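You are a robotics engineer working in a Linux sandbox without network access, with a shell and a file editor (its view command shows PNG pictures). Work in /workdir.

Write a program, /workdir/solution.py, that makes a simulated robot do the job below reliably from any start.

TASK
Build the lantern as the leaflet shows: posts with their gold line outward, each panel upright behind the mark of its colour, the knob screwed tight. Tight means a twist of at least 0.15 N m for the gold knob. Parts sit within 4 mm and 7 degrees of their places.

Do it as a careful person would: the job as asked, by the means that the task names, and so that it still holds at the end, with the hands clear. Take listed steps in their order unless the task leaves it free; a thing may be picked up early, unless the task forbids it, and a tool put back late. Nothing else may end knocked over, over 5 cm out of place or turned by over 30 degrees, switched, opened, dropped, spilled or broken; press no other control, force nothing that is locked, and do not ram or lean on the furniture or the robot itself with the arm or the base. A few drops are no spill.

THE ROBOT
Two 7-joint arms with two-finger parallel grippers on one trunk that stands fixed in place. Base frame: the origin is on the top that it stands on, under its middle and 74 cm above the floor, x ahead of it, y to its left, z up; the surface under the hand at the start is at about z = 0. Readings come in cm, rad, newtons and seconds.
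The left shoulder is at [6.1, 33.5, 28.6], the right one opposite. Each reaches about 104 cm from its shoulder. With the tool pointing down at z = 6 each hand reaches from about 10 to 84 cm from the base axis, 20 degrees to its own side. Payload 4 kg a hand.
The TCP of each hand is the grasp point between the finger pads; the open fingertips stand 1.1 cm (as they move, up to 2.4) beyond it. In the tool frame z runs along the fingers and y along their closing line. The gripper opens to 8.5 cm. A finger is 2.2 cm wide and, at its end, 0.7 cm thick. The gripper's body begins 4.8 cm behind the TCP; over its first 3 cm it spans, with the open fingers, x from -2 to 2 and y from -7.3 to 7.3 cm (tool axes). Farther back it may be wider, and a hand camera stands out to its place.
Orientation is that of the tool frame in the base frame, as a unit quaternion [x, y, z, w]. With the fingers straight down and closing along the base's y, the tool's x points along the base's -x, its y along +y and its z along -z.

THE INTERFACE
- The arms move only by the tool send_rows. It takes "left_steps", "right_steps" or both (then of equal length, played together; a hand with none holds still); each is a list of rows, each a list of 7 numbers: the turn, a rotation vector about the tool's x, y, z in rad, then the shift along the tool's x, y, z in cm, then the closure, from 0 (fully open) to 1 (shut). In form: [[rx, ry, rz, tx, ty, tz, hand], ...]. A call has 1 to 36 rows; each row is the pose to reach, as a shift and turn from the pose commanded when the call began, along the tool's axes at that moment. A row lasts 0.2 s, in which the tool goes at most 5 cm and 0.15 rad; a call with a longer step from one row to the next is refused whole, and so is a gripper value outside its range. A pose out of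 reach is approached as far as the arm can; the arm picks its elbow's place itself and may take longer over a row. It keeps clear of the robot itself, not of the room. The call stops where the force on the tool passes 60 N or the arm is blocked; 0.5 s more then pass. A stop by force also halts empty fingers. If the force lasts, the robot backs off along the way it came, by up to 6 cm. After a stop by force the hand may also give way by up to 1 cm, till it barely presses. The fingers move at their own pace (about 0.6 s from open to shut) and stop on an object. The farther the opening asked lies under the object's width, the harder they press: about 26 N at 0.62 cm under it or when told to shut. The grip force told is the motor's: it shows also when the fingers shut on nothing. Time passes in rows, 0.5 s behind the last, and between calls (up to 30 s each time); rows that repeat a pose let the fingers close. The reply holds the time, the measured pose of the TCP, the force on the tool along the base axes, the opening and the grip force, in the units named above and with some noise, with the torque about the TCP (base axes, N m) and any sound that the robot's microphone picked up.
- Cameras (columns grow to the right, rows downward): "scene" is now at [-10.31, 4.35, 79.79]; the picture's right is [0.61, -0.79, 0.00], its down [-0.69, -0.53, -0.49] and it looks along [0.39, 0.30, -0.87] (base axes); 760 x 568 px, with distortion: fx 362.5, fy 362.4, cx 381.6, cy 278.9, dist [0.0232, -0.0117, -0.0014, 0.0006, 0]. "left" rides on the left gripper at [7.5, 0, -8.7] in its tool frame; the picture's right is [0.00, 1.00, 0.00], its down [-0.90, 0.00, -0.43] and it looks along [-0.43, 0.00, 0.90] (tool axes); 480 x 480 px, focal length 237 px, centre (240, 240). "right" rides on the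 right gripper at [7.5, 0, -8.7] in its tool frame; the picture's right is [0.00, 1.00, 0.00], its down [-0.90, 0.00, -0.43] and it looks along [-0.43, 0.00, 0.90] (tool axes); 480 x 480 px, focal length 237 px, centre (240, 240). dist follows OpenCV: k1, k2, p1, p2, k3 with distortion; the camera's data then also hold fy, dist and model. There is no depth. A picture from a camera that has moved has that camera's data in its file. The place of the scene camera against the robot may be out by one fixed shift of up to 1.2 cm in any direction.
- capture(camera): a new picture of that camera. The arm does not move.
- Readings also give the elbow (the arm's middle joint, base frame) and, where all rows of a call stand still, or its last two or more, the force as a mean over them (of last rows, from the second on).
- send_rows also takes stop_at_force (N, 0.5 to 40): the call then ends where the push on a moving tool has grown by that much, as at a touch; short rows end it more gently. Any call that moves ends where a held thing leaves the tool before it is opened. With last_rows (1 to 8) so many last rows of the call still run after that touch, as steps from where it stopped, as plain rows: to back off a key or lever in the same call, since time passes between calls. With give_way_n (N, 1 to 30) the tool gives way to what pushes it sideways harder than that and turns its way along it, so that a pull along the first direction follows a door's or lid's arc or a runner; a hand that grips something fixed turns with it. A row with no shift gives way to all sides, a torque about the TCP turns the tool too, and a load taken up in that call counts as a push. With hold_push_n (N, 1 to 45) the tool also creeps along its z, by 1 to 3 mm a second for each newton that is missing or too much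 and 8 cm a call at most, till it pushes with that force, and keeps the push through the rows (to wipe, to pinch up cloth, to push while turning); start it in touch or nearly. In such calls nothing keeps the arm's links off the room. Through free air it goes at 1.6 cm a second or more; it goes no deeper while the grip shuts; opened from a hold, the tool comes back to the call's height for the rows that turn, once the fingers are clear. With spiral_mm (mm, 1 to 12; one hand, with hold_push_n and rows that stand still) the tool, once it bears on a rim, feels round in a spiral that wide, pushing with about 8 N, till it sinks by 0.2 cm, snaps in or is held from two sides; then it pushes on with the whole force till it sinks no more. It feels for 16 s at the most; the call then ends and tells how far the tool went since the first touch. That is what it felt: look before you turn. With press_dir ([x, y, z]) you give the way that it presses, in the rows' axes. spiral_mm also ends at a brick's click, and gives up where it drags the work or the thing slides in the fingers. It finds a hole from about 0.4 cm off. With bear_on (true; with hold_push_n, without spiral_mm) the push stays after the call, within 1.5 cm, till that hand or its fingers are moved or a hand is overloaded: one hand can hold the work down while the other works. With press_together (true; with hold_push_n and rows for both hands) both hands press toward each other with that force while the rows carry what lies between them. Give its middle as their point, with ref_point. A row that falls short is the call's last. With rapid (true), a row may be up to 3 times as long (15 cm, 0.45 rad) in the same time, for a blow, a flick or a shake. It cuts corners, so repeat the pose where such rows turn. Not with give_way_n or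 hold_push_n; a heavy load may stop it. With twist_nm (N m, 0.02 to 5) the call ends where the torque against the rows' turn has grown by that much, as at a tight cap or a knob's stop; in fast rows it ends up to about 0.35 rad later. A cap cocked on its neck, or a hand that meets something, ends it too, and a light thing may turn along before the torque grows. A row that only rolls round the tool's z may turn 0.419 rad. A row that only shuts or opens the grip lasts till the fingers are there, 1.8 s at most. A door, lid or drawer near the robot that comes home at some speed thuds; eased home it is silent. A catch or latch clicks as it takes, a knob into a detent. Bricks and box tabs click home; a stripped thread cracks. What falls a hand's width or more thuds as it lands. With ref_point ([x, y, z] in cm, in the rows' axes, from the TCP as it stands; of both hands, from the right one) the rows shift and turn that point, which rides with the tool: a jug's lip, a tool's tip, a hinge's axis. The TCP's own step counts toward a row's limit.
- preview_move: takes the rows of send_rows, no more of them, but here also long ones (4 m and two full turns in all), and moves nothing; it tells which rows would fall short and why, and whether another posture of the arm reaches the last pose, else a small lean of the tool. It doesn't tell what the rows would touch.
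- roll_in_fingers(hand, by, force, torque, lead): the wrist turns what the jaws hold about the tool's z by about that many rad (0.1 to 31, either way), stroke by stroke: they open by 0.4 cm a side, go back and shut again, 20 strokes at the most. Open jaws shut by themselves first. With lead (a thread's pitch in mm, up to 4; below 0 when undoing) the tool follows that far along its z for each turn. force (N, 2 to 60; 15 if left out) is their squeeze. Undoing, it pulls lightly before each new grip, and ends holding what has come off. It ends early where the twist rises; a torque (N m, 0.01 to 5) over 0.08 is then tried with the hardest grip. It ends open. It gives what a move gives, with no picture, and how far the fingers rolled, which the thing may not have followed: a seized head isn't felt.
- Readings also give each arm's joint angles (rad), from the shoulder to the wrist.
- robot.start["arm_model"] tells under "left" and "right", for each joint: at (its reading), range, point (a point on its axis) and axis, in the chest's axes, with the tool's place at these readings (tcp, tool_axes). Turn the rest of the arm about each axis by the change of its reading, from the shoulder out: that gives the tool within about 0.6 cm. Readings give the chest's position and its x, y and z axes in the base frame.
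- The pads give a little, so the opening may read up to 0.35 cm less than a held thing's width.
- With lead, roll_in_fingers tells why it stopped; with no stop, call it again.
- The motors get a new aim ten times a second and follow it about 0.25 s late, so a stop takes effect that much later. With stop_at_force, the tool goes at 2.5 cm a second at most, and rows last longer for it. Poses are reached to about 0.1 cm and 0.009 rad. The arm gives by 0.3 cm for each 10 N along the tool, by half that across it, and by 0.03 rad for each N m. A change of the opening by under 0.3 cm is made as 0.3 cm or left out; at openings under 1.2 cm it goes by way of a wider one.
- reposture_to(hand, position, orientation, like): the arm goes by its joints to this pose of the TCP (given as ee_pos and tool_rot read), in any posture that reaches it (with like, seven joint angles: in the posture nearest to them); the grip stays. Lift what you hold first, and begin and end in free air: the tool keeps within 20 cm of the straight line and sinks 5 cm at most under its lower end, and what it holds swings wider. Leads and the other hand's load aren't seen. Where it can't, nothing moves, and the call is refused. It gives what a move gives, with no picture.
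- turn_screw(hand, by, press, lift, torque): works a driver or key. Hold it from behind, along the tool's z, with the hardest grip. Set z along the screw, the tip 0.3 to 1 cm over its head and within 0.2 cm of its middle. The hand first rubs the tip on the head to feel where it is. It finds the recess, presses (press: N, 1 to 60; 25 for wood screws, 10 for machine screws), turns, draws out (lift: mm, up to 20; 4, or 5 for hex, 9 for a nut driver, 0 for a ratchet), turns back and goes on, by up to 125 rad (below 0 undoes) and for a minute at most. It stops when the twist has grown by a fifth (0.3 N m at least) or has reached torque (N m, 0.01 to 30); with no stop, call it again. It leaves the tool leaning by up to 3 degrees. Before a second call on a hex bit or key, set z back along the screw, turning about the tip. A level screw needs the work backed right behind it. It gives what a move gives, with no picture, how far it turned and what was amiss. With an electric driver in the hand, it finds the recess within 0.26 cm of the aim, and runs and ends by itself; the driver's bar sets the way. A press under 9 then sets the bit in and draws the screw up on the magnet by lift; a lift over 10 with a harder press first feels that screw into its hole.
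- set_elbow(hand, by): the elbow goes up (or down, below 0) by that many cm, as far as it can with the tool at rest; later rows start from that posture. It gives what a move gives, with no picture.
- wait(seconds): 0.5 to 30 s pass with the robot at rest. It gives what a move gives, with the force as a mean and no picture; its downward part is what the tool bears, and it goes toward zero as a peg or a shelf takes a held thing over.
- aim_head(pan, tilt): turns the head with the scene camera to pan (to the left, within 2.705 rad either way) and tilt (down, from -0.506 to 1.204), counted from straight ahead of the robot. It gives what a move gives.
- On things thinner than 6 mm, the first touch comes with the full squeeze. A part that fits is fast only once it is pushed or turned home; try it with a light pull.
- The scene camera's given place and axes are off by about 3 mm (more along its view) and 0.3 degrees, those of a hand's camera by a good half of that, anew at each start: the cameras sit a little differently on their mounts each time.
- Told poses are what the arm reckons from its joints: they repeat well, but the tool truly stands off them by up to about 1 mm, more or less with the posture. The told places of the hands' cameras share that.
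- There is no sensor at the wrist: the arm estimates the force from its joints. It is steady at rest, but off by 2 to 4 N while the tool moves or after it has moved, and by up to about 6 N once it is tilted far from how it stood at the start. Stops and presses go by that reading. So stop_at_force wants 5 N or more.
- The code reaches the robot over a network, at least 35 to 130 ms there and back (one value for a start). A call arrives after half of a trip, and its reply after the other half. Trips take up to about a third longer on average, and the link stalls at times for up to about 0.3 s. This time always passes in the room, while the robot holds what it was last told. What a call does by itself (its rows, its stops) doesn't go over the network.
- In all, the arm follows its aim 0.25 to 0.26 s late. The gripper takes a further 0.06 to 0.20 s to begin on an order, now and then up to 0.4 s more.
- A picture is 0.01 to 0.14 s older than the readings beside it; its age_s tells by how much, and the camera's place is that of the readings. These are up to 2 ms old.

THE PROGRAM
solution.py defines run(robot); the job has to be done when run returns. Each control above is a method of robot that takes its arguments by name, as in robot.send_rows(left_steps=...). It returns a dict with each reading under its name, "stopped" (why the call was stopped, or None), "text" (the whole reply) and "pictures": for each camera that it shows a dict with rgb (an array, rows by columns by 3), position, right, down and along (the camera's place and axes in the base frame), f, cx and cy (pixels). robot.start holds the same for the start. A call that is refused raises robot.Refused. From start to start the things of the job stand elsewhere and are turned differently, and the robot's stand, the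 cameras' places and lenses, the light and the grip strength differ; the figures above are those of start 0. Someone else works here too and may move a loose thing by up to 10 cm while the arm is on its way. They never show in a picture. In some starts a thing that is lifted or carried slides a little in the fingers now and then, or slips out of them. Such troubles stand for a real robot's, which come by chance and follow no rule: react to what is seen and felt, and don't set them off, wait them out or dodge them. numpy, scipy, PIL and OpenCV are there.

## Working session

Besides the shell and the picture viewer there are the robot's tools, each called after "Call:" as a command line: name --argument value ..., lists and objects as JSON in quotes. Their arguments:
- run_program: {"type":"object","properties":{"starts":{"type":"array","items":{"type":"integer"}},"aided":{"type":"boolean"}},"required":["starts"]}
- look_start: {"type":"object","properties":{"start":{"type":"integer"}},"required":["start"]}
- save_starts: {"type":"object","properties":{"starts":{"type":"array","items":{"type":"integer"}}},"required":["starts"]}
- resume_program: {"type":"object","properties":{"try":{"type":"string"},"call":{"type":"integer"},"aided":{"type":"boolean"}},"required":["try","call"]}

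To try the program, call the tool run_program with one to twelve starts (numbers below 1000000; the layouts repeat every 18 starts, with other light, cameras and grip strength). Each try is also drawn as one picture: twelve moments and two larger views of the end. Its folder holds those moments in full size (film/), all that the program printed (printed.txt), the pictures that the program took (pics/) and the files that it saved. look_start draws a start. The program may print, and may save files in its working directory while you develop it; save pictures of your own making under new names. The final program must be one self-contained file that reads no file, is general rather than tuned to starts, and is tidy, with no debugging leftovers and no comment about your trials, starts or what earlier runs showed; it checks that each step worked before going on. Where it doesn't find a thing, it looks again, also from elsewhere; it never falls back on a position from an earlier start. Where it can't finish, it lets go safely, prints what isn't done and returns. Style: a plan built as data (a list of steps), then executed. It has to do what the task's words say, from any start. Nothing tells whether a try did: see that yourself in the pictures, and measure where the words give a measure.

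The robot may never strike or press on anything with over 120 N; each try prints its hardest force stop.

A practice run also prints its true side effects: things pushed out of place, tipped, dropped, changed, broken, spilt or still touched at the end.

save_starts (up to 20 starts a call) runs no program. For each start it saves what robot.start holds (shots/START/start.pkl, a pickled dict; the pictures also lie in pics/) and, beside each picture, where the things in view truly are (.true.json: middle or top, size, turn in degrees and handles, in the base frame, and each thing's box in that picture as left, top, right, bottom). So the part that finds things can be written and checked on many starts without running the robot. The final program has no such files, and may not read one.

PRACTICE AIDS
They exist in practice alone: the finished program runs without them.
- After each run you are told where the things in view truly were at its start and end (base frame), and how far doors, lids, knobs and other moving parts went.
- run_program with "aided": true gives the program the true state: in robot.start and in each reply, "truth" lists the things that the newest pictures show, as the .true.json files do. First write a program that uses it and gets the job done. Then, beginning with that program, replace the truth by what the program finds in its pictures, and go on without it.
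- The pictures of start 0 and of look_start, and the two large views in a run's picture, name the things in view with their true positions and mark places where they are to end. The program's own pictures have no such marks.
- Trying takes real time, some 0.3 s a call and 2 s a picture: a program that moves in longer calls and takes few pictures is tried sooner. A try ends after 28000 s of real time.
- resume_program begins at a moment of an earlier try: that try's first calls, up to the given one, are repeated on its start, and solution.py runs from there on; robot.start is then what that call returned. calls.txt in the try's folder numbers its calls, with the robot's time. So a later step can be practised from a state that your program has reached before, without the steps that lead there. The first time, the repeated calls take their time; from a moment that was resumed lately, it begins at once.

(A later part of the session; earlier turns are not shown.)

```bash
cd /workdir; cat src/a_geometry.py src/b_things.py
```

```text
"""Builds the six-sided lantern with the left arm and its hand camera.

Lengths are in cm and angles in rad; poses are 4 x 4 matrices in the base frame.
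Every thing is a set of convex pieces, which serve to find it in pictures and to
keep the arm clear of it.
"""
from collections import namedtuple
from contextlib import suppress
from copy import copy
from functools import lru_cache, partial
from itertools import combinations, product

import cv2
import numpy as np
from scipy.linalg import eigvalsh
from scipy.optimize import linear_sum_assignment
from scipy.sparse.csgraph import dijkstra
from scipy.spatial import ConvexHull, cKDTree
from scipy.spatial.transform import Rotation


class Trouble(Exception):
    """A step did not work out as planned."""


class NoWay(Trouble):
    """The arm can't get somewhere; nothing has moved."""


class Slipped(Trouble):
    """The held part has left the fingers."""


# ---------------------------------------------------------------- geometry

X, Y, Z = np.eye(3)
DEG = np.pi / 180
SIXTH = np.pi / 3
inv, norm = np.linalg.inv, np.linalg.norm


def shift(x=0.0, y=0.0, z=0.0):
    pose = np.eye(4)
    pose[:3, 3] = x, y, z
    return pose


def spin(axis, angle=1.0):
    pose = np.eye(4)
    pose[:3, :3] = cv2.Rodrigues(np.asarray(axis, float) * angle)[0]
    return pose


def screw(six):
    """The pose for a shift and a rotation vector."""
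    return shift(*six[:3]) @ spin(six[3:])


def unscrew(pose):
    return np.r_[pose[:3, 3], Rotation.from_matrix(pose[:3, :3]).as_rotvec()]


def moved(pose, points):
    return points @ pose[:3, :3].T + pose[:3, 3]


def thinned(points, pitch):
    return points[np.unique(np.round(points / pitch), axis=0, return_index=True)[1]]


def heading(pose):
    return np.arctan2(pose[1, 0], pose[0, 0])


def tilt(pose):
    return np.arccos(np.clip(pose[2, 2], -1, 1))


def turns(pose, count):
    return [pose @ spin(Z, k * 2 * np.pi / count) for k in range(count)]


def pointing_down(yaw, lean):
    """A tool that points down; a lean above 0 puts its camera on the under side."""
    return spin(Z, yaw) @ spin(Y, np.pi - lean)


class Piece:
    """A convex solid of one colour."""

    def __init__(self, points, colour=None, pose=np.eye(4)):
        points = moved(pose, np.array(points, float))
        hull = ConvexHull(points)
        self.colour = colour
        self.corners = points[hull.vertices]
        self.triangles = points[hull.simplices]
        self.planes = hull.equations[np.unique(hull.equations.round(3) + 0.0, axis=0, return_index=True)[1]]

    def edges(self):
        """Each edge's two ends and the normals of its two faces."""
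        on = abs(self.corners @ self.planes[:, :3].T + self.planes[:, 3]) < 2e-3
        for i, j in combinations(range(len(on)), 2):
            faces = self.planes[on[i] & on[j], :3]
            if len(faces) == 2:
                yield self.corners[i], self.corners[j], faces[0], faces[1]

    def skin(self, pitch):
        """Points all over the surface, about pitch apart."""
        points = []
        for a, b, c in self.triangles:
            n = int(np.ceil(max(norm(b - a), norm(c - a), norm(c - b)) / pitch))
            u, v = (np.array([(i, j) for i in range(n + 1) for j in range(n + 1 - i)]) / n).T
            points.append(a + u[:, None] * (b - a) + v[:, None] * (c - a))
        return thinned(np.concatenate([self.corners] + points), pitch / 1.3)


def box(xs, ys, zs, colour=None, pose=np.eye(4)):
    """A box; a single number for xs or ys is a width about the middle."""
    xs, ys = ((-s / 2, s / 2) if np.isscalar(s) else s for s in (xs, ys))
    return Piece(list(product(xs, ys, zs)), colour, pose)


def lathe(sides, profile, colour=None, pose=np.eye(4)):
    """A many-sided solid from (radius, height) pairs, with a corner on the x axis."""
    angles = np.arange(sides) * 2 * np.pi / sides
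    return Piece([(r * np.cos(a), r * np.sin(a), z) for r, z in profile for a in angles], colour, pose)


def rounded(sides, profile, colour):
    """A many-sided solid with a face across the x axis."""
    return lathe(sides, profile, colour, spin(Z, np.pi / sides))


def tube(a, b, radius):
    """Points on an upright or slanting column from a to b."""
    ring = [radius * np.array([np.cos(angle), np.sin(angle), 0]) for angle in np.arange(12) * np.pi / 6]
    return (np.linspace(a, b, int(norm(np.subtract(b, a)) / 2) + 2)[:, None] + ring).reshape(-1, 3)


class Solid:
    """Several convex pieces, for quick tests on many points."""

    def __init__(self, pieces):
        self.pieces = pieces
        self.planes = np.concatenate([p.planes for p in pieces])
        self.firsts = np.cumsum([0] + [len(p.planes) for p in pieces[:-1]])
        self.corners = np.concatenate([p.corners for p in pieces])
        self.first_corners = np.cumsum([0] + [len(p.corners) for p in pieces[:-1]])
        self.low, self.high = self.corners.min(0), self.corners.max(0)
        self.middle = (self.low + self.high) / 2
        self.radius = norm(self.corners - self.middle, axis=1).max()

    def distances(self, points):
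        """From each point to each piece."""
        return np.maximum.reduceat(points @ self.planes[:, :3].T + self.planes[:, 3], self.firsts, axis=1)

    def hides(self, points, eye, slack=0.03):
        """Which points lie behind the solid as seen from the eye."""
        rays = points - eye
        height = self.planes[:, :3] @ eye + self.planes[:, 3] + slack
        rate = rays @ self.planes[:, :3].T
        cross = -height / np.where(abs(rate) < 1e-9, 1e-9, rate)
        enter = np.maximum.reduceat(np.where(rate <= -1e-9, cross, 0), self.firsts, axis=1)
        leave = np.minimum.reduceat(np.where(rate > -1e-9, cross, 1), self.firsts, axis=1)
        return (np.maximum(enter, 0) < np.minimum(leave, 1)).any(1)


# ---------------------------------------------------------------- the hand

OPEN = 8.5


def linkage(width):
    """The angle of the finger links and the place (y, z) of a fingertip's pivot."""
    angle = np.arccos((width / 2 - 0.57) / np.hypot(3.7, 4.4)) - np.arctan2(4.4, 3.7)
    return angle, np.array([width / 2 + 0.75, -7.75 + 3.7 * np.sin(angle) + 4.4 * np.cos(angle)])


def fingertip(width):
    """How far the fingertips stand beyond the TCP."""
    return linkage(width)[1][1] + 4.45


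@lru_cache(None)
def hand(width):
    """The gripper, its camera and the wrist in the tool frame."""
    angle, pivot = linkage(width)
    driver, spring = np.array([3.06, -8.35]), np.array([1.32, -7.75])
    knuckle = driver + 3.17 * np.array([np.cos(angle - 0.12), np.sin(angle - 0.12)])
    coupler = pivot + (1.8, -0.65)
    ring = np.array([(np.cos(a), np.sin(a)) for a in np.arange(8) * np.pi / 4])
    pad = [(width / 2 + y, pivot[1] + z) for y, z in ((0, 0.6), (0, 4.45), (0.7, 4.45), (1.35, 1.4))]
    outlines = [(1.1, pad),
                (1.35, [*(pivot + 0.6 * ring), *(coupler + 0.6 * ring), pad[3]]),
                (1.95, [*(pivot + 0.55 * ring), *(spring + 0.55 * ring)]),
                (1.4, [*(driver + 0.8 * ring), *(knuckle + 0.8 * ring), *(coupler + 0.6 * ring)])]
    fingers = [Piece([(x, side * y, z) for y, z in outline for x in (-half, half)])
               for half, outline in outlines for side in (-1, 1)]
    return Solid(fingers + [box(4.0, 4.6, (-8, -4.8)),
                            lathe(12, [(2.2, -6.5), (3.9, -9.5), (3.9, -14.2)]),
                            box((-5.7, 0), 5.0, (-13, -8)),
                            box((0, 10.0), 4.8, (-12.5, -8)),
                            box((0, 8.5), 10.0, (-19.5, -14.5)),
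                            lathe(10, [(5.0, -14.2), (5.0, -32)])])
# ---------------------------------------------------------------- the things

FOOT_TOP, ROD_TOP, RING = 2.0, 19.7, 7.2
TENON, SHOULDER, POST_LENGTH = 1.4, 12.35, 13.6
PANEL_HEIGHT, FRAME, PLATE, ROOF_TOP = 10.8, 0.43, 0.8, 4.6
CROWN_SEAT, ROOF_SEAT = FOOT_TOP - TENON + SHOULDER, 14.5
KNOB_SEAT = ROOF_SEAT + ROOF_TOP
CORNERS = [spin(Z, k * SIXTH) @ shift(RING) for k in range(6)]
SIDES = [spin(Z, (k + 0.5) * SIXTH) for k in range(6)]
POST_RACK, PANEL_RACK = (9.6, 16.0, 2.2), (17.0, 11.6, 2.2)
POST_SLOTS = [shift(x, y, 0.8) for x, y in product((-2.5, 2.5), (-5.5, 0, 5.5))]
PANEL_SLOTS = [shift(x, y, 0.6) for x, y in product((-4.2, 4.2), (-4.0, 0, 4.0))]
# Spots (x, z) on a panel's face that are redder (1) or less red (-1) than its ground: blossoms or a coin.
PANEL_PRINTS = {"cream": (1, [(-0.8, 8.95), (-1.65, 5.1), (1.35, 6.6), (1.45, 3.2)]),
                "red": (-1, [(-1.1, 6.9), (1.1, 6.9), (-0.8, 7.7), (0.8, 7.7)])}


def post_pieces():
    body = (TENON, SHOULDER)
    core = [(0.61, 0), (0.234, 0.655), (-0.684, 0.125), (-0.684, -0.125), (0.234, -0.655)]
    pieces = [Piece([(x, y, z) for x, y in core for z in body], "red"),
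              box(1.08, 1.08, (0, TENON), "tan"),
              rounded(4, [(0.495, SHOULDER), (0.495, POST_LENGTH - 0.4), (0.18, POST_LENGTH)], "tan")]
    for side, rail in product((-1, 1), ((0.28, 0.53), (-0.53, -0.28))):
        pieces.append(box((0.3, 0.96), rail, body, "red", spin(Z, side * 2 * SIXTH)))
    return pieces


def either_way_up(length, count):
    return turns(np.eye(4), count) + turns(shift(z=length) @ spin(X, np.pi), count)


class Shape:
    """What all things of one kind share: their solid, edges and points to look at.

    rests are the tilts in degrees at which it is searched for on the table; likenesses
    are the turns after which it looks much the same from afar. contrasts tell whether its
    surroundings and its prints are brighter (1) or darker (-1) than it, where that is known.
    """

    def __init__(self, pieces, prints=(), repeat=2 * np.pi, pitch=1.0, rests=(0,), likenesses=(np.eye(4),), contrasts=(0, 0)):
        self.solid, self.repeat, self.likenesses = Solid(pieces), repeat, likenesses
        self.hull = Piece(self.solid.corners)
        self.skin = thinned(np.concatenate([piece.skin(max(pitch, 0.9)) for piece in pieces]), 0.5)
        self.bulk = self.skin.mean(0) * Z
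        self.rests = [self.laid_flat(spin(Y, rest * DEG) @ shift(*-self.bulk)) for rest in rests]
        lines = [(a, b, first, second, (first + second) * contrasts[0]) for piece in pieces for a, b, first, second in piece.edges()]
        for piece in prints:
            face = pieces[0].planes[(pieces[0].planes @ np.r_[piece.corners.mean(0), 1]).argmax(), :3]
            lines += [(a, b, face, -face, (face - first - second) * contrasts[1]) for a, b, first, second in piece.edges()
                      if max(first @ face, second @ face) > 0.99]
        edges = np.array([(a + (b - a) * part, (b - a) / norm(b - a), *rest) for a, b, *rest in lines
                          for part in np.linspace(0, 1, 2 * int(norm(b - a) / pitch * 2 + 1) + 1)[1::2]])
        point, _, first, second, _ = edges.transpose(1, 0, 2)
        bare = [self.solid.distances(point + 0.02 * way).min(1) > 0
                for way in (first + second, 2 * first - second, 2 * second - first)]
        self.edges = edges[np.all(bare, axis=0) | ((first * second).sum(1) < -0.99)]
        probes = []
        for piece in [*pieces, *prints]:
            for point in piece.skin(pitch):
                normal = piece.planes[piece.planes @ np.r_[point, 1] > -1e-3, :3].mean(0)
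                inward = (piece.corners.mean(0) - point) * (0.12 if piece in pieces else 0.4)
                probes.append((point + inward, normal, piece.colour))
        self.probes, self.normals, self.colours = map(np.array, zip(*probes))

    def laid_flat(self, pose, on_side=False):
        """The nearest pose in which it rests on the table, on any face of its hull or on one along its axis."""
        faces = self.hull.planes[abs(self.hull.planes[:, 2]) < (0.01 if on_side else 2)]
        face = faces[(faces[:, :3] @ pose[2, :3]).argmin()]
        normal, middle = pose[:3, :3] @ face[:3], moved(pose, self.solid.middle)
        axis = np.cross(Z, normal)
        pose = shift(*middle) @ spin(axis / max(norm(axis), 1e-9), np.arccos(min(-normal[2], 1))) @ shift(*-middle) @ pose
        return shift(z=-face[3] - pose[2, 3]) @ pose


def rack_shape(size, opening, slots):
    return Shape([box(*size[:2], (0, size[2]), "tan")],
                 [box(*opening, (size[2] - 0.02, size[2]), "tan", shift(*slot[:2, 3])) for slot in slots], np.pi, contrasts=(0, -1))


SHAPES = {
    "foot": Shape([lathe(6, [(9.2, 0), (9.2, FOOT_TOP)], "brown"), lathe(8, [(0.3, FOOT_TOP), (0.3, ROD_TOP)], "any")],
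                  [box(1.2, 1.2, (FOOT_TOP - 0.02, FOOT_TOP), "any", corner) for corner in CORNERS]
                  + [box((6.8, 7.68), 3.68, (FOOT_TOP - 0.02, FOOT_TOP), "mark", side) for side in SIDES], SIXTH),
    "crown": Shape([lathe(6, [(9.0, 0), (9.0, PLATE)], "brown"), lathe(6, [(2.0, PLATE), (2.0, 2.55), (1.72, 2.8)], "brown")],
                   [box(0.86, 0.86, (PLATE - 0.02, PLATE), "brown", corner) for corner in CORNERS], SIXTH),
    "roof": Shape([lathe(6, [(10.0, 0), (10.0, 0.8), (2.4, 3.2)], "red"), rounded(20, [(1.46, 3.2), (1.46, ROOF_TOP)], "red")],
                  repeat=SIXTH),
    "lamp": Shape([rounded(24, [(2.02, 0), (2.02, 2.8)], "white"), rounded(24, [(1.62, 2.8), (1.45, 4.2), (0.87, 4.8)], "gold")],
                  repeat=0, pitch=0.7),
    "knob": Shape([rounded(20, [(1.28, 0), (1.37, 0.12), (1.37, 1.35), (0.6, 1.8)], "gold"),
                   rounded(20, [(0.6, 1.8), (0.88, 2.28), (0.85, 2.72), (0.15, 3.3)], "gold")],
                  repeat=0, pitch=0.6, rests=(0, 90, 111)),
    "post": Shape(post_pieces(), pitch=0.6, rests=(), likenesses=either_way_up(POST_LENGTH, 12)),
    "panel": Shape([box(6.2, 0.4, (0, PANEL_HEIGHT), "any")],
                   [box(6.2 - 2 * FRAME, (0.18, 0.2), (FRAME, PANEL_HEIGHT - FRAME), "any", side) for side in turns(np.eye(4), 2)],
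                   np.pi, 0.8, rests=(), likenesses=either_way_up(PANEL_HEIGHT, 2), contrasts=(1, 1)),
    "post rack": rack_shape(POST_RACK, (1.2, 1.2), POST_SLOTS),
    "panel rack": rack_shape(PANEL_RACK, (6.45, 0.55), PANEL_SLOTS),
    "column": Shape([lathe(12, [(5.2, 0), (5.2, 32.6)], "any")], pitch=2.5),
    "mast": Shape([box((-11, 9), 8, (0, 15), "any"), Piece(tube((0, 0, 13), (-4, 0, 28), 5.5), "any"),
                   Piece(tube((-4, 0, 28), (-16, 0, 75), 4.5), "any")], pitch=2.5),
    "carton": Shape([box(22.0, 15.0, (0, 12.0), "tan")], repeat=np.pi, pitch=2.5),
    "leaflet": Shape([Piece([(x, y, z) for x, z in ((7, 0), (-7, 0), (-7, 26.6)) for y in (-21, 21)], "white")], pitch=2.5),
}


class Thing:
    """One thing in the room; it moves with its holder, if it has one.

    haunts are the places where it may be when it is missed, each as a holder or None and a pose relative to that.
    """

    def __init__(self, kind, pose, holder=None):
        self.kind, self.shape, self.pose = kind, SHAPES[kind], pose
        self.holder, self.load, self.colour, self.haunts = None, [], None, []
        self.put_on(holder)

    def put_on(self, holder):
        if self.holder:
            self.holder.load.remove(self)
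        if holder:
            holder.load.append(self)
        self.holder = holder

    @property
    def group(self):
        return [self, *self.load]

    @property
    def place(self):
        return self.pose[:3, 3]

    @property
    def middle(self):
        return moved(self.pose, self.shape.solid.middle)

    def move_to(self, pose):
        change = pose @ inv(self.pose)
        for thing in self.group:
            thing.pose = change @ thing.pose

    def is_near(self, pose):
        """Whether it fills much the same room as it would in another pose."""
        corners = self.shape.solid.corners
        return cKDTree(moved(pose, corners)).query(moved(self.pose, corners))[0].max() < 0.45

    def gaps(self, things, pose):
        """How far each point on it would be from some other things in another pose, up to 1 cm; below 0 inside one."""
        skin, solid = moved(pose, self.shape.skin), self.shape.solid
        near = [thing for thing in things
                if thing is not self and norm(thing.middle - moved(pose, solid.middle)) < thing.shape.solid.radius + solid.radius]
        return np.min([np.ones(len(skin))] + [t.shape.solid.distances(moved(inv(t.pose), skin)).min(1) for t in near], axis=0)

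    def settle(self):
        """Takes it to rest flat on the table if it nearly does."""
        if self.is_near(flat := self.shape.laid_flat(self.pose)):
            self.move_to(flat)
```

```bash
cd /workdir; cat src/c_arm.py src/e_plan.py
```

```text
# ---------------------------------------------------------------- the arm

class Chain:
    """Forward and inverse kinematics of one arm."""

    def __init__(self, start, side):
        model = start["arm_model"][side]
        axes, origin = np.array(start["chest axes"], float).T, np.array(start["chest position"], float)
        self.at = np.array(model["at"])
        self.low, self.high = np.array(model["range"]).T
        self.points = np.array(model["point"]) @ axes.T + origin
        self.axes = np.array(model["axis"]) @ axes.T
        self.axes /= norm(self.axes, axis=1)[:, None]
        self.tcp = axes @ model["tcp"] + origin
        self.tool = Rotation.from_matrix(axes @ np.array(model["tool_axes"]).T).as_matrix()
        self.base = self.points[0, :2]
        self.shoulder = np.r_[self.base, self.points[1, 2]]
        upright, points, _ = self.forward(np.zeros(7))
        self.links = np.diff([*points[1::2, 2], upright[2, 3]])

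    def forward(self, angles):
        """The tool's pose, and a point on each joint's axis and its direction."""
        turn, offset = np.eye(3), np.zeros(3)
        points, axes = np.empty((7, 3)), np.empty((7, 3))
        for i in range(7):
            points[i], axes[i] = turn @ self.points[i] + offset, turn @ self.axes[i]
            turn = turn @ cv2.Rodrigues(self.axes[i] * (angles[i] - self.at[i]))[0]
            offset = points[i] - turn @ self.points[i]
        pose = shift(*(turn @ self.tcp + offset))
        pose[:3, :3] = turn @ self.tool
        return pose, points, axes

    def postures(self, pose, swivel):
        """Joint angles for a pose with the third joint at swivel, the links' small side offsets left out."""
        wrist = pose[:3, 3] - self.links[2] * pose[:3, 2] - self.shoulder
        upper, lower = self.links[:2]
        bend = np.arccos(np.clip((wrist @ wrist - upper ** 2 - lower ** 2) / (2 * upper * lower), -1, 1))
        ahead, aside = lower * np.sin(bend) * np.cos(swivel), lower * np.sin(bend) * np.sin(swivel)
        out = wrist[0] ** 2 + wrist[1] ** 2 - aside ** 2
        if out < 25 or not 0.3 < bend < self.high[3]:
            return []
        swing = np.arctan2(aside, out ** 0.5) - np.arctan2(wrist[1], wrist[0])
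        pitch = np.arctan2(out ** 0.5, wrist[2]) - np.arctan2(ahead, upper + lower * np.cos(bend))
        rest = (spin(Z, -swing) @ spin(Y, pitch) @ spin(Z, swivel) @ spin(Y, bend)).T[:3, :3] @ pose[:3, :3]
        both = [np.array([swing, pitch, swivel, bend, np.arctan2(flip * rest[1, 2], flip * rest[0, 2]),
                          flip * np.arccos(np.clip(rest[2, 2], -1, 1)), np.arctan2(-flip * rest[2, 1], flip * rest[2, 0])])
                for flip in (1, -1)]
        return [angles for angles in both if (abs(angles) < self.high - 0.09).all() and abs(swing) < 2.4]

    def reach(self, pose, near):
        """The posture for a pose that follows on from a near one, or None."""
        return next((angles for angles in self.postures(pose, near[2]) if abs(angles - near).max() < 1.3), None)

    def exact(self, pose, angles):
        """Corrects a posture for the links' side offsets."""
        for _ in range(3):
            now, points, axes = self.forward(angles)
            error = np.r_[(pose - now)[:3, 3] / 30, unscrew(pose @ inv(now))[3:]]
            jacobian = np.c_[np.cross(axes, now[:3, 3] - points) / 30, axes].T
            angles = angles + jacobian.T @ np.linalg.solve(jacobian @ jacobian.T + 1e-3 * np.eye(6), error)
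        return angles


class Arm:
    """Moves one arm and keeps track of what it was last told and what it read."""

    def __init__(self, robot, side):
        self.robot, self.side = robot, side
        self.chain = Chain(robot.start, side)
        self.reply = robot.start
        self.aim = self.pose
        self.closure = 1 - self.opening / OPEN
        self.held = 0

    def reading(self, name):
        return np.array(self.reply[f"{self.side}_{name}"], float)

    @property
    def pose(self):
        pose = shift(*self.reading("ee_pos"))
        pose[:3, :3] = Rotation.from_quat(self.reading("tool_rot")).as_matrix()
        return pose

    @property
    def angles(self):
        return self.reading("joint angles")

    @property
    def width(self):
        return float(self.reading("gripper_width"))

    @property
    def opening(self):
        """The width to the nearest mm, for the hand's shape."""
        return round(min(self.width, OPEN), 1)

    def call(self, control, aim, **arguments):
        """Runs one control; tells whether it was stopped."""
        try:
            self.reply = getattr(self.robot, control)(**arguments)
        except self.robot.Refused as refusal:
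            raise NoWay(f"the robot refused a move ({refusal})")
        stopped = self.reply["stopped"]
        self.aim = self.pose if stopped or aim is None else aim
        if "left the tool" in (stopped or "") or self.width < self.held / 2:
            self.held = 0
            raise Slipped("the part slipped out of the fingers")
        return bool(stopped)

    def rows(self, poses, **options):
        rows = [[*map(float, np.roll(unscrew(inv(self.aim) @ pose), 3)), self.closure] for pose in poses]
        return self.call("send_rows", None if "hold_push_n" in options else poses[-1], **{f"{self.side}_steps": rows}, **options)

    def line(self, goal, step=2.5, **options):
        """Goes straight to a pose and rests there; tells whether it was stopped on the way."""
        start, way = self.aim, unscrew(inv(self.aim) @ goal)
        count = int(max(1, np.ceil(norm(way[:3]) / step), np.ceil(norm(way[3:]) / 0.12)))
        poses = [start @ screw(way * k / count) for k in range(1, count + 1)] + [goal]
        return any(self.rows(poses[i:i + 36], **options) for i in range(0, len(poses), 36))

    def is_at(self, goal):
        miss = unscrew(inv(goal) @ self.pose)
        return norm(miss[:3]) < 0.35 and norm(miss[3:]) < 0.04

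    def go(self, goal, step=2.5, **options):
        """A straight move that has to arrive."""
        for _ in range(2):
            if self.line(goal, step, **options):
                raise Trouble("the hand met something on its way")
            if self.is_at(goal):
                return
            self.aim = self.pose
        raise Trouble("the arm fell short of its aim")

    def go_to(self, place):
        if norm(way := place - self.aim[:3, 3]) > 0.01:
            self.go(shift(*way) @ self.aim, step=2)

    def grip(self, width):
        self.closure, self.held = float(1 - width / OPEN), 0
        self.rows([self.aim] * 4)

    def swing(self, angles, pose=None, halvings=2):
        """Goes by the joints to a posture; in shorter stages if the robot refuses."""
        pose = self.chain.forward(angles)[0] if pose is None else pose
        try:
            stopped = self.call("reposture_to", pose, hand=self.side, position=pose[:3, 3].tolist(),
                                orientation=Rotation.from_matrix(pose[:3, :3]).as_quat().tolist(), like=angles.tolist())
        except NoWay:
            if not halvings:
                raise
            self.swing((self.angles + angles) / 2, None, halvings - 1)
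            return self.swing(angles, pose, halvings - 1)
        if stopped:
            raise Trouble("the arm met something on its way")
        if not self.is_at(pose):
            self.aim = self.pose
            raise Trouble("the arm fell short of its aim")
# ---------------------------------------------------------------- planning grips and paths

Handling = namedtuple("Handling", "width opening rise yaws leans spots rolls lying", defaults=[(0,), False])
Grasp = namedtuple("Grasp", "pose cost")
Move = namedtuple("Move", "cost part goal handling grasp pick_angles place_angles")


def post_spots(*heights):
    return tuple((-0.1, height, depth) for depth in (0.65, 0.3, 0.05) for height in heights)


# Per kind: its width in the fingers, their opening beforehand, how high it is lifted straight up, the ways
# the fingers may close and lean in degrees, and spots (sideways, lowest finger corner, fingertip overhang).
LEANS = (0, 10, -10, 18, -18, 25, -25, 32, -32, 40, -40)
HANDLING = {
    "lamp": Handling(3.85, 5.8, 5.0, range(0, 360, 20), (0, 20, -20, 36, 40, -56, -62), ((0, 0.35, 1.0),)),
    "post": Handling(1.55, 3.0, 15.5, (90, 270), LEANS, ((-0.16, 9.7, 1.0), (-0.16, 10.4, 1.0))),
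    "panel": Handling(6.2, 7.2, 12.5, (90, 270), LEANS, ((0, 8.5, 1.0),)),
    "crown": Handling(3.45, 5.5, 4.0, range(0, 360, 60), (0, 12, -12, 24, -24, -36, -46, -55, -62), ((0, 1.05, 0.8),)),
    "roof": Handling(2.9, 5.0, 4.0, range(0, 360, 30), (0, 12, -12, -24, -36), ((0, 3.42, 0.7),)),
    "knob": Handling(2.75, 4.6, 5.0, range(0, 360, 30), (0,), ((0, 0.4, 0.45),)),
}
# Grips that serve only to put a part somewhere else. For a lying part a spot is that of the pads'
# deepest corner: sideways, along the part's axis, and beyond that axis.
SLANTS, SQUARE = (45, -45, 35, -35, 55, -55, 65, -65), (90, -90, 70, -70, 110, -110, 122, -122, 45, -45, 135, -135)
REGRIPS = {
    "foot": [Handling(0.6, 3.0, 1.5, range(0, 360, 30), (0, -15, 15, -30, 30), ((0, 15.5, 1.0),))],
    "lamp": [Handling(3.85, 5.2, 3.0, range(0, 360, 15), (*LEANS, -48, -56, -62), ((0, 1.3, 1.0),)),
             Handling(3.1, 4.1, 3.0, range(0, 360, 5), (0, *range(-16, -32, -2)), tuple(product([0], [3.1], (2.0, 2.6, 1.4))),
                      (0, 5, -5, 10, -10, 16, -16))],
    "post": [Handling(1.85, 3.4, 6.0, range(0, 360, 10), SLANTS, post_spots(9.0, 7.0, 11.0, 5.0), lying=True)],
    "panel": [Handling(6.2, 7.2, 12.5, (90, 270), (*SLANTS, *LEANS), ((0, 8.5, 1.0),)),
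              Handling(6.2, 7.2, 6.0, (90, 270), SLANTS, ((0, 8.5, 0.07), (0, 6.5, 0.07)), lying=True)],
    "crown": [HANDLING["crown"]],
    "roof": [HANDLING["roof"]],
    "knob": [Handling(2.75, 4.6, 4.0, range(0, 360, 18), (20, -20, 45, -45), ((0, 0.22, 0.45),))],
}
# Grips that serve only to lay a fallen part down in a better way.
FLAT_GRIPS = {
    "lamp": [Handling(3.85, 5.2, 4.0, range(0, 360, 15), SQUARE, ((0, 1.4, 1.0),), lying=True),
             Handling(4.8, 5.9, 4.0, range(0, 360, 9), (0,), ((0, 1.7, 0.7),), (90, -90))],
    "post": [Handling(1.85, 3.4, 6.0, range(0, 360, 10), SQUARE, post_spots(6.8, 9.6, 4.0, 11.4, 2.3), lying=True)],
    "panel": [Handling(6.2, 7.2, 6.0, (90, 270), SQUARE, tuple(product([0], (5.4, 7.5, 3.3, 9.3, 1.5), (0.07,))), lying=True)],
    "knob": [Handling(2.75, 4.2, 4.0, range(0, 360, 9), SQUARE, ((0, 0.8, 0.9), (0, 0.8, 0.5)), lying=True),
             Handling(3.3, 4.4, 4.0, range(0, 360, 9), (0,), ((0, 1.25, 0.4),), (90, -90))],
}
# For pushing with shut fingers, yaws count from the way of the push, and a spot's height is a share of the part's.
PUSHING = Handling(0, 0, 0, (0, 90, 180, 270, 30, 60, 120, 150, 210, 240, 300, 330), (0, 20, -20, 35, -35, 50, -50),
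                   tuple(product((0, 0.6, -0.6), (0, 0.55), [0])))
BACK_OFF = 7.0
NEEDED = np.array([0.12] * 2 + [0.3] * 6 + [0.4, 0.6, 0.6, 0.6, 0.8, 0.8])


@lru_cache(None)
def grasps(handling):
    """The tool's poses on a part, in the part's own frame."""
    found = []
    for yaw, lean, roll, spot in product(handling.yaws, handling.leans, handling.rolls, handling.spots):
        (side, along, depth), slant, tip = spot, lean * DEG, fingertip(handling.width)
        if handling.lying:
            pose = (shift(side, 0, along) @ spin(Z, yaw * DEG) @ shift(depth * np.sign(lean)) @ pointing_down(0, slant)
                    @ shift(1.1 * np.sign(lean * (90 - abs(lean))), 0, -tip))
        else:
            pose = (shift(side, 0, along + depth * np.cos(slant) + 1.1 * abs(np.sin(slant))) @ pointing_down(yaw * DEG, slant)
                    @ spin(X, roll * DEG) @ shift(z=depth - tip))
        found.append(Grasp(pose, ((abs(lean) - handling.leans[0]) / 25) ** 2 + abs(roll) / 5 + 0.4 * handling.spots.index(spot)))
    return found


class Space:
    """The room that the things and the robot's own parts leave for the arm."""

    def __init__(self, chain, fixed, things):
        self.chain = chain
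        self.points = np.concatenate([fixed] + [moved(thing.pose, thing.shape.skin) for thing in things])
        self.tall = self.points[self.points[:, 2] > 10][::3]

    def gaps(self, pose, solid, extra=np.zeros((0, 3))):
        """The room round each piece of a solid, up to 4 cm."""
        near = self.points[norm(self.points - moved(pose, solid.middle), axis=1) < solid.radius + 4]
        local = moved(inv(pose), np.r_[near, extra])
        local = local[((local > solid.low - 4) & (local < solid.high + 4)).all(1)]
        above_table = np.minimum.reduceat(moved(pose, solid.corners)[:, 2], solid.first_corners)
        return np.minimum(solid.distances(local).min(0, initial=4), above_table)

    def room(self, angles, width, load=None):
        """The least room round the hand, and round the forearm and the load."""
        pose, joints, _ = self.chain.forward(angles)
        upper_arm = tube(joints[1], joints[3], 5.5)
        forearm = np.linspace(joints[3], joints[5], 7)[1:]
        tall = self.tall[norm(self.tall - forearm[3], axis=1) < 25]
        rest = min(norm(tall[:, None] - forearm, axis=2).min(initial=10), forearm[:, 2].min()) - 5
        if load:
            rest = min(rest, self.gaps(pose @ load.pose, load.part.shape.solid, upper_arm).min())
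        return self.gaps(pose, hand(width), upper_arm).min(), rest

    def strain(self, angles):
        """How awkward a posture is: near the joints' ends, twisted, or with a straight wrist."""
        spare = np.minimum(angles - self.chain.low, self.chain.high - angles)
        return (3 * (ramp(spare, 0.45, 0.1) ** 2).sum() + 3 * ramp(abs(angles[5]), 0.45, 0.1)
                + abs(angles[2]) + ramp(abs(angles[4]), 1.2, 2.5))

    def follow(self, stops):
        """Cost and best posture at the first of some (pose, opening) stops, for going on to all the others."""
        options = []
        for swivel in (0, 0.4, -0.4, 0.8, -0.8, 1.2, -1.2):
            for first in self.chain.postures(stops[0][0], swivel):
                postures = [self.chain.reach(pose, first) for pose, _ in stops]
                if all(angles is not None for angles in postures):
                    options.append((max(map(self.strain, postures)) + abs(np.array(postures) - first).max(), postures))
            if options and min(cost for cost, _ in options) < abs(swivel) + 0.6:
                break
        crowding = 0
        for pose, width in stops if options else ():
            ratio = self.gaps(pose, hand(width)) / NEEDED
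            if ratio.min() < 1:
                return np.inf, None
            crowding = max(crowding, 2 * (ramp(ratio, 3, 1) ** 2).sum())
        for cost, postures in sorted(options, key=lambda option: option[0]):
            rooms = [self.room(self.chain.exact(stops[i][0], postures[i]), stops[i][1]) for i in (0, -1)]
            if (np.array(rooms) > (0.05, 1)).all():
                return cost + crowding, postures[0]
        return np.inf, None

    def access(self, pose, handling, rise):
        """Cost and posture for coming to a pose with open fingers and for lifting the part from there."""
        if pose[2, 2] > -0.3 or abs(pose[2, 1]) > 0.52:
            return np.inf, None
        return self.follow([(pose @ shift(z=-back), handling.opening) for back in (0, 2.5, BACK_OFF)]
                           + [(shift(z=up) @ pose, handling.width) for up in (0, rise / 3, rise)])

    def route(self, start, goal, width, load):
        """Postures that lead clear of everything from one posture to another, by a short and low way."""
        def room(angles):
            return min(self.room(angles, width, load))

        def exits(angles, swings):
            pose = self.chain.forward(angles)[0]
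            out = pose[:2, 3] - self.chain.base
            ways = [shift(*(out * (radius / norm(out) - 1)), up)
                    for up, radius in product((0, 4, 10, 18, 28), (norm(out), norm(out) / 2 + 22, 40, 29))]
            found = [q for q in (self.chain.reach(way @ pose, angles) for way in ways[1:]) if q is not None]
            return [q for q in (q + np.eye(7)[0] * swing for q, swing in product(found, swings)) if room(q) > 1.5]

        ends = [(self.chain.forward(angles)[0][:3, 3], room(angles)) for angles in (start, goal)]

        @lru_cache(None)
        def clear(a, b, margin):
            count = int(abs(np.subtract(a, b)) @ (60, 60, 30, 45, 25, 30, 10) / 2.5) + 2
            for angles in np.random.default_rng(0).permutation(np.linspace(a, b, count)):
                place = self.chain.forward(angles)[0][:3, 3]
                if room(angles) < min(margin, *(min(0.7 * gap, gap - 0.1) + 0.1 * norm(place - end) for end, gap in ends)):
                    return False
            return True

        def wander(margin):
            """A winding way, from two trees of postures that grow at random till they meet."""
            rng, trees = np.random.default_rng(0), ([[tuple(start)]], [[tuple(goal)]])
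            for k in range(1500):
                aim = np.clip(start + (goal - start) * rng.random() + rng.normal(size=7) * 0.6, self.chain.low + 0.1, self.chain.high - 0.1)
                paths = []
                for tree, reach in ((trees[k % 2], 0.4), (trees[1 - k % 2], 1.5)):
                    path = tree[norm([path[-1] for path in tree] - aim, axis=1).argmin()]
                    aim = path[-1] + (aim - path[-1]) * min(1, reach / norm(aim - path[-1]))
                    if not clear(path[-1], tuple(aim), margin):
                        break
                    paths.append(path + [tuple(aim)])
                    tree.append(paths[-1])
                if len(paths) == 2 and np.allclose(paths[0][-1], aim):
                    return paths[0][1:] + paths[1][1:-1]
            return []

        for swings, margin in (((), 3), ((0,), 3), ((0, 0.25, -0.25), 1.8), (None, 1.8)):
            nodes = np.array([start, goal, *(wander(margin) if swings is None else exits(start, swings) + exits(goal, swings))])
            lengths = norm(nodes[:, None, :4] - nodes[:, :4], axis=2) + 0.15
            while (before := dijkstra(lengths, indices=0, return_predecessors=True)[1])[1] >= 0:
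                path = [1]
                while path[0]:
                    path.insert(0, before[path[0]])
                blocked = next(((i, j) for i, j in zip(path, path[1:]) if not clear(tuple(nodes[i]), tuple(nodes[j]), margin)), None)
                if not blocked:
                    return list(nodes[path[1:]])
                lengths[blocked] = 0
        raise NoWay("there is no clear way for the arm")


def choose_moves(parts, places, handling, drop, space_without, variety):
    """A move for each part such that all get one of the places, the easiest first.

    Each place is a list of equally good poses; the part comes down to it from drop above.
    A variety above 0 shuffles the liking for the grips, so that a new try differs from the last.
    """
    spaces, goals, known = [space_without(part) for part in parts], np.array(places), {}

    def access(index, pose, rise):
        key = index, rise, (pose.round(2) + 0.0).tobytes()
        if key not in known:
            known[key] = spaces[index].access(pose, handling, rise)
        return known[key]

    options = [grasp for grasp in grasps(handling)
               if len(parts) > 1 or access(0, parts[0].pose @ grasp.pose, handling.rise)[1] is not None]
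    likings = np.array([grasp.cost for grasp in options]) + variety * np.random.default_rng(variety).random(len(options))
    base = likings + np.array([norm(goals[..., :2, 3] - part.place[:2], axis=-1) / 15 for part in parts])[..., None]
    picks, puts = np.zeros((len(parts), len(options))), np.zeros((*goals.shape[:2], len(options)))
    moves, settled = [], not options
    while not settled:
        total = (picks[:, None, None] + puts + base).reshape(len(parts), len(places), -1)
        moves, settled = [], True
        for i, j in zip(*linear_sum_assignment(np.minimum(total.min(2), 1e3))):
            if np.isinf(total[i, j].min()):
                continue
            variant, k = divmod(total[i, j].argmin(), len(options))
            picks[i, k], pick = access(i, parts[i].pose @ options[k].pose, handling.rise)
            if pick is not None:
                puts[j, variant, k], place = access(0, goals[j, variant] @ options[k].pose, drop)
            cost = picks[i, k] + puts[j, variant, k] + base[i, j, variant, k]
            if cost < total[i, j].min() + 0.5:
                moves.append(Move(cost, parts[i], goals[j, variant], handling, options[k].pose, pick, place))
            else:
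                settled = False
    return sorted(moves, key=lambda move: move.cost)


def pushes(part, way, space_with, space_without):
    """Moves in which the shut fingers come down behind a part and push it along a way."""
    skin, pads, ahead = moved(part.pose, part.shape.skin), Solid(hand(0).pieces[:2]), way / norm(way)
    backs = np.arange(0, part.shape.solid.radius + 4, 0.2)
    for (side, share, _), yaw, lean in product(PUSHING.spots, PUSHING.yaws, PUSHING.leans):
        tip = shift(*part.middle[:2]) @ spin(Z, np.arctan2(way[1], way[0]))
        tip = tip @ shift(0, side, max(0.15, share * skin[:, 2].max()) + 1.1 * abs(np.sin(lean * DEG)))
        pose = tip @ pointing_down(yaw * DEG, lean * DEG) @ shift(z=-fingertip(0))
        swept = moved(inv(pose), (skin + backs[:, None, None] * ahead).reshape(-1, 3))
        gaps = pads.distances(swept).reshape(len(backs), -1).min(1)
        if gaps.min() < 0:
            start = shift(*-ahead * (backs[gaps < 0.35].max() + 0.2)) @ pose
            cost, angles = space_with.follow([(start @ shift(z=-back), 0) for back in (0, 2.5, BACK_OFF)])
            along = [shift(*step) @ start for step in np.linspace(0, way, int(norm(way)))]
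            if angles is not None and space_without.follow([(stop, 0) for stop in along + [along[-1] @ shift(z=-BACK_OFF)]])[1] is not None:
                yield Move(cost, part, shift(*way) @ part.pose, PUSHING, inv(part.pose) @ start, angles, None)
```

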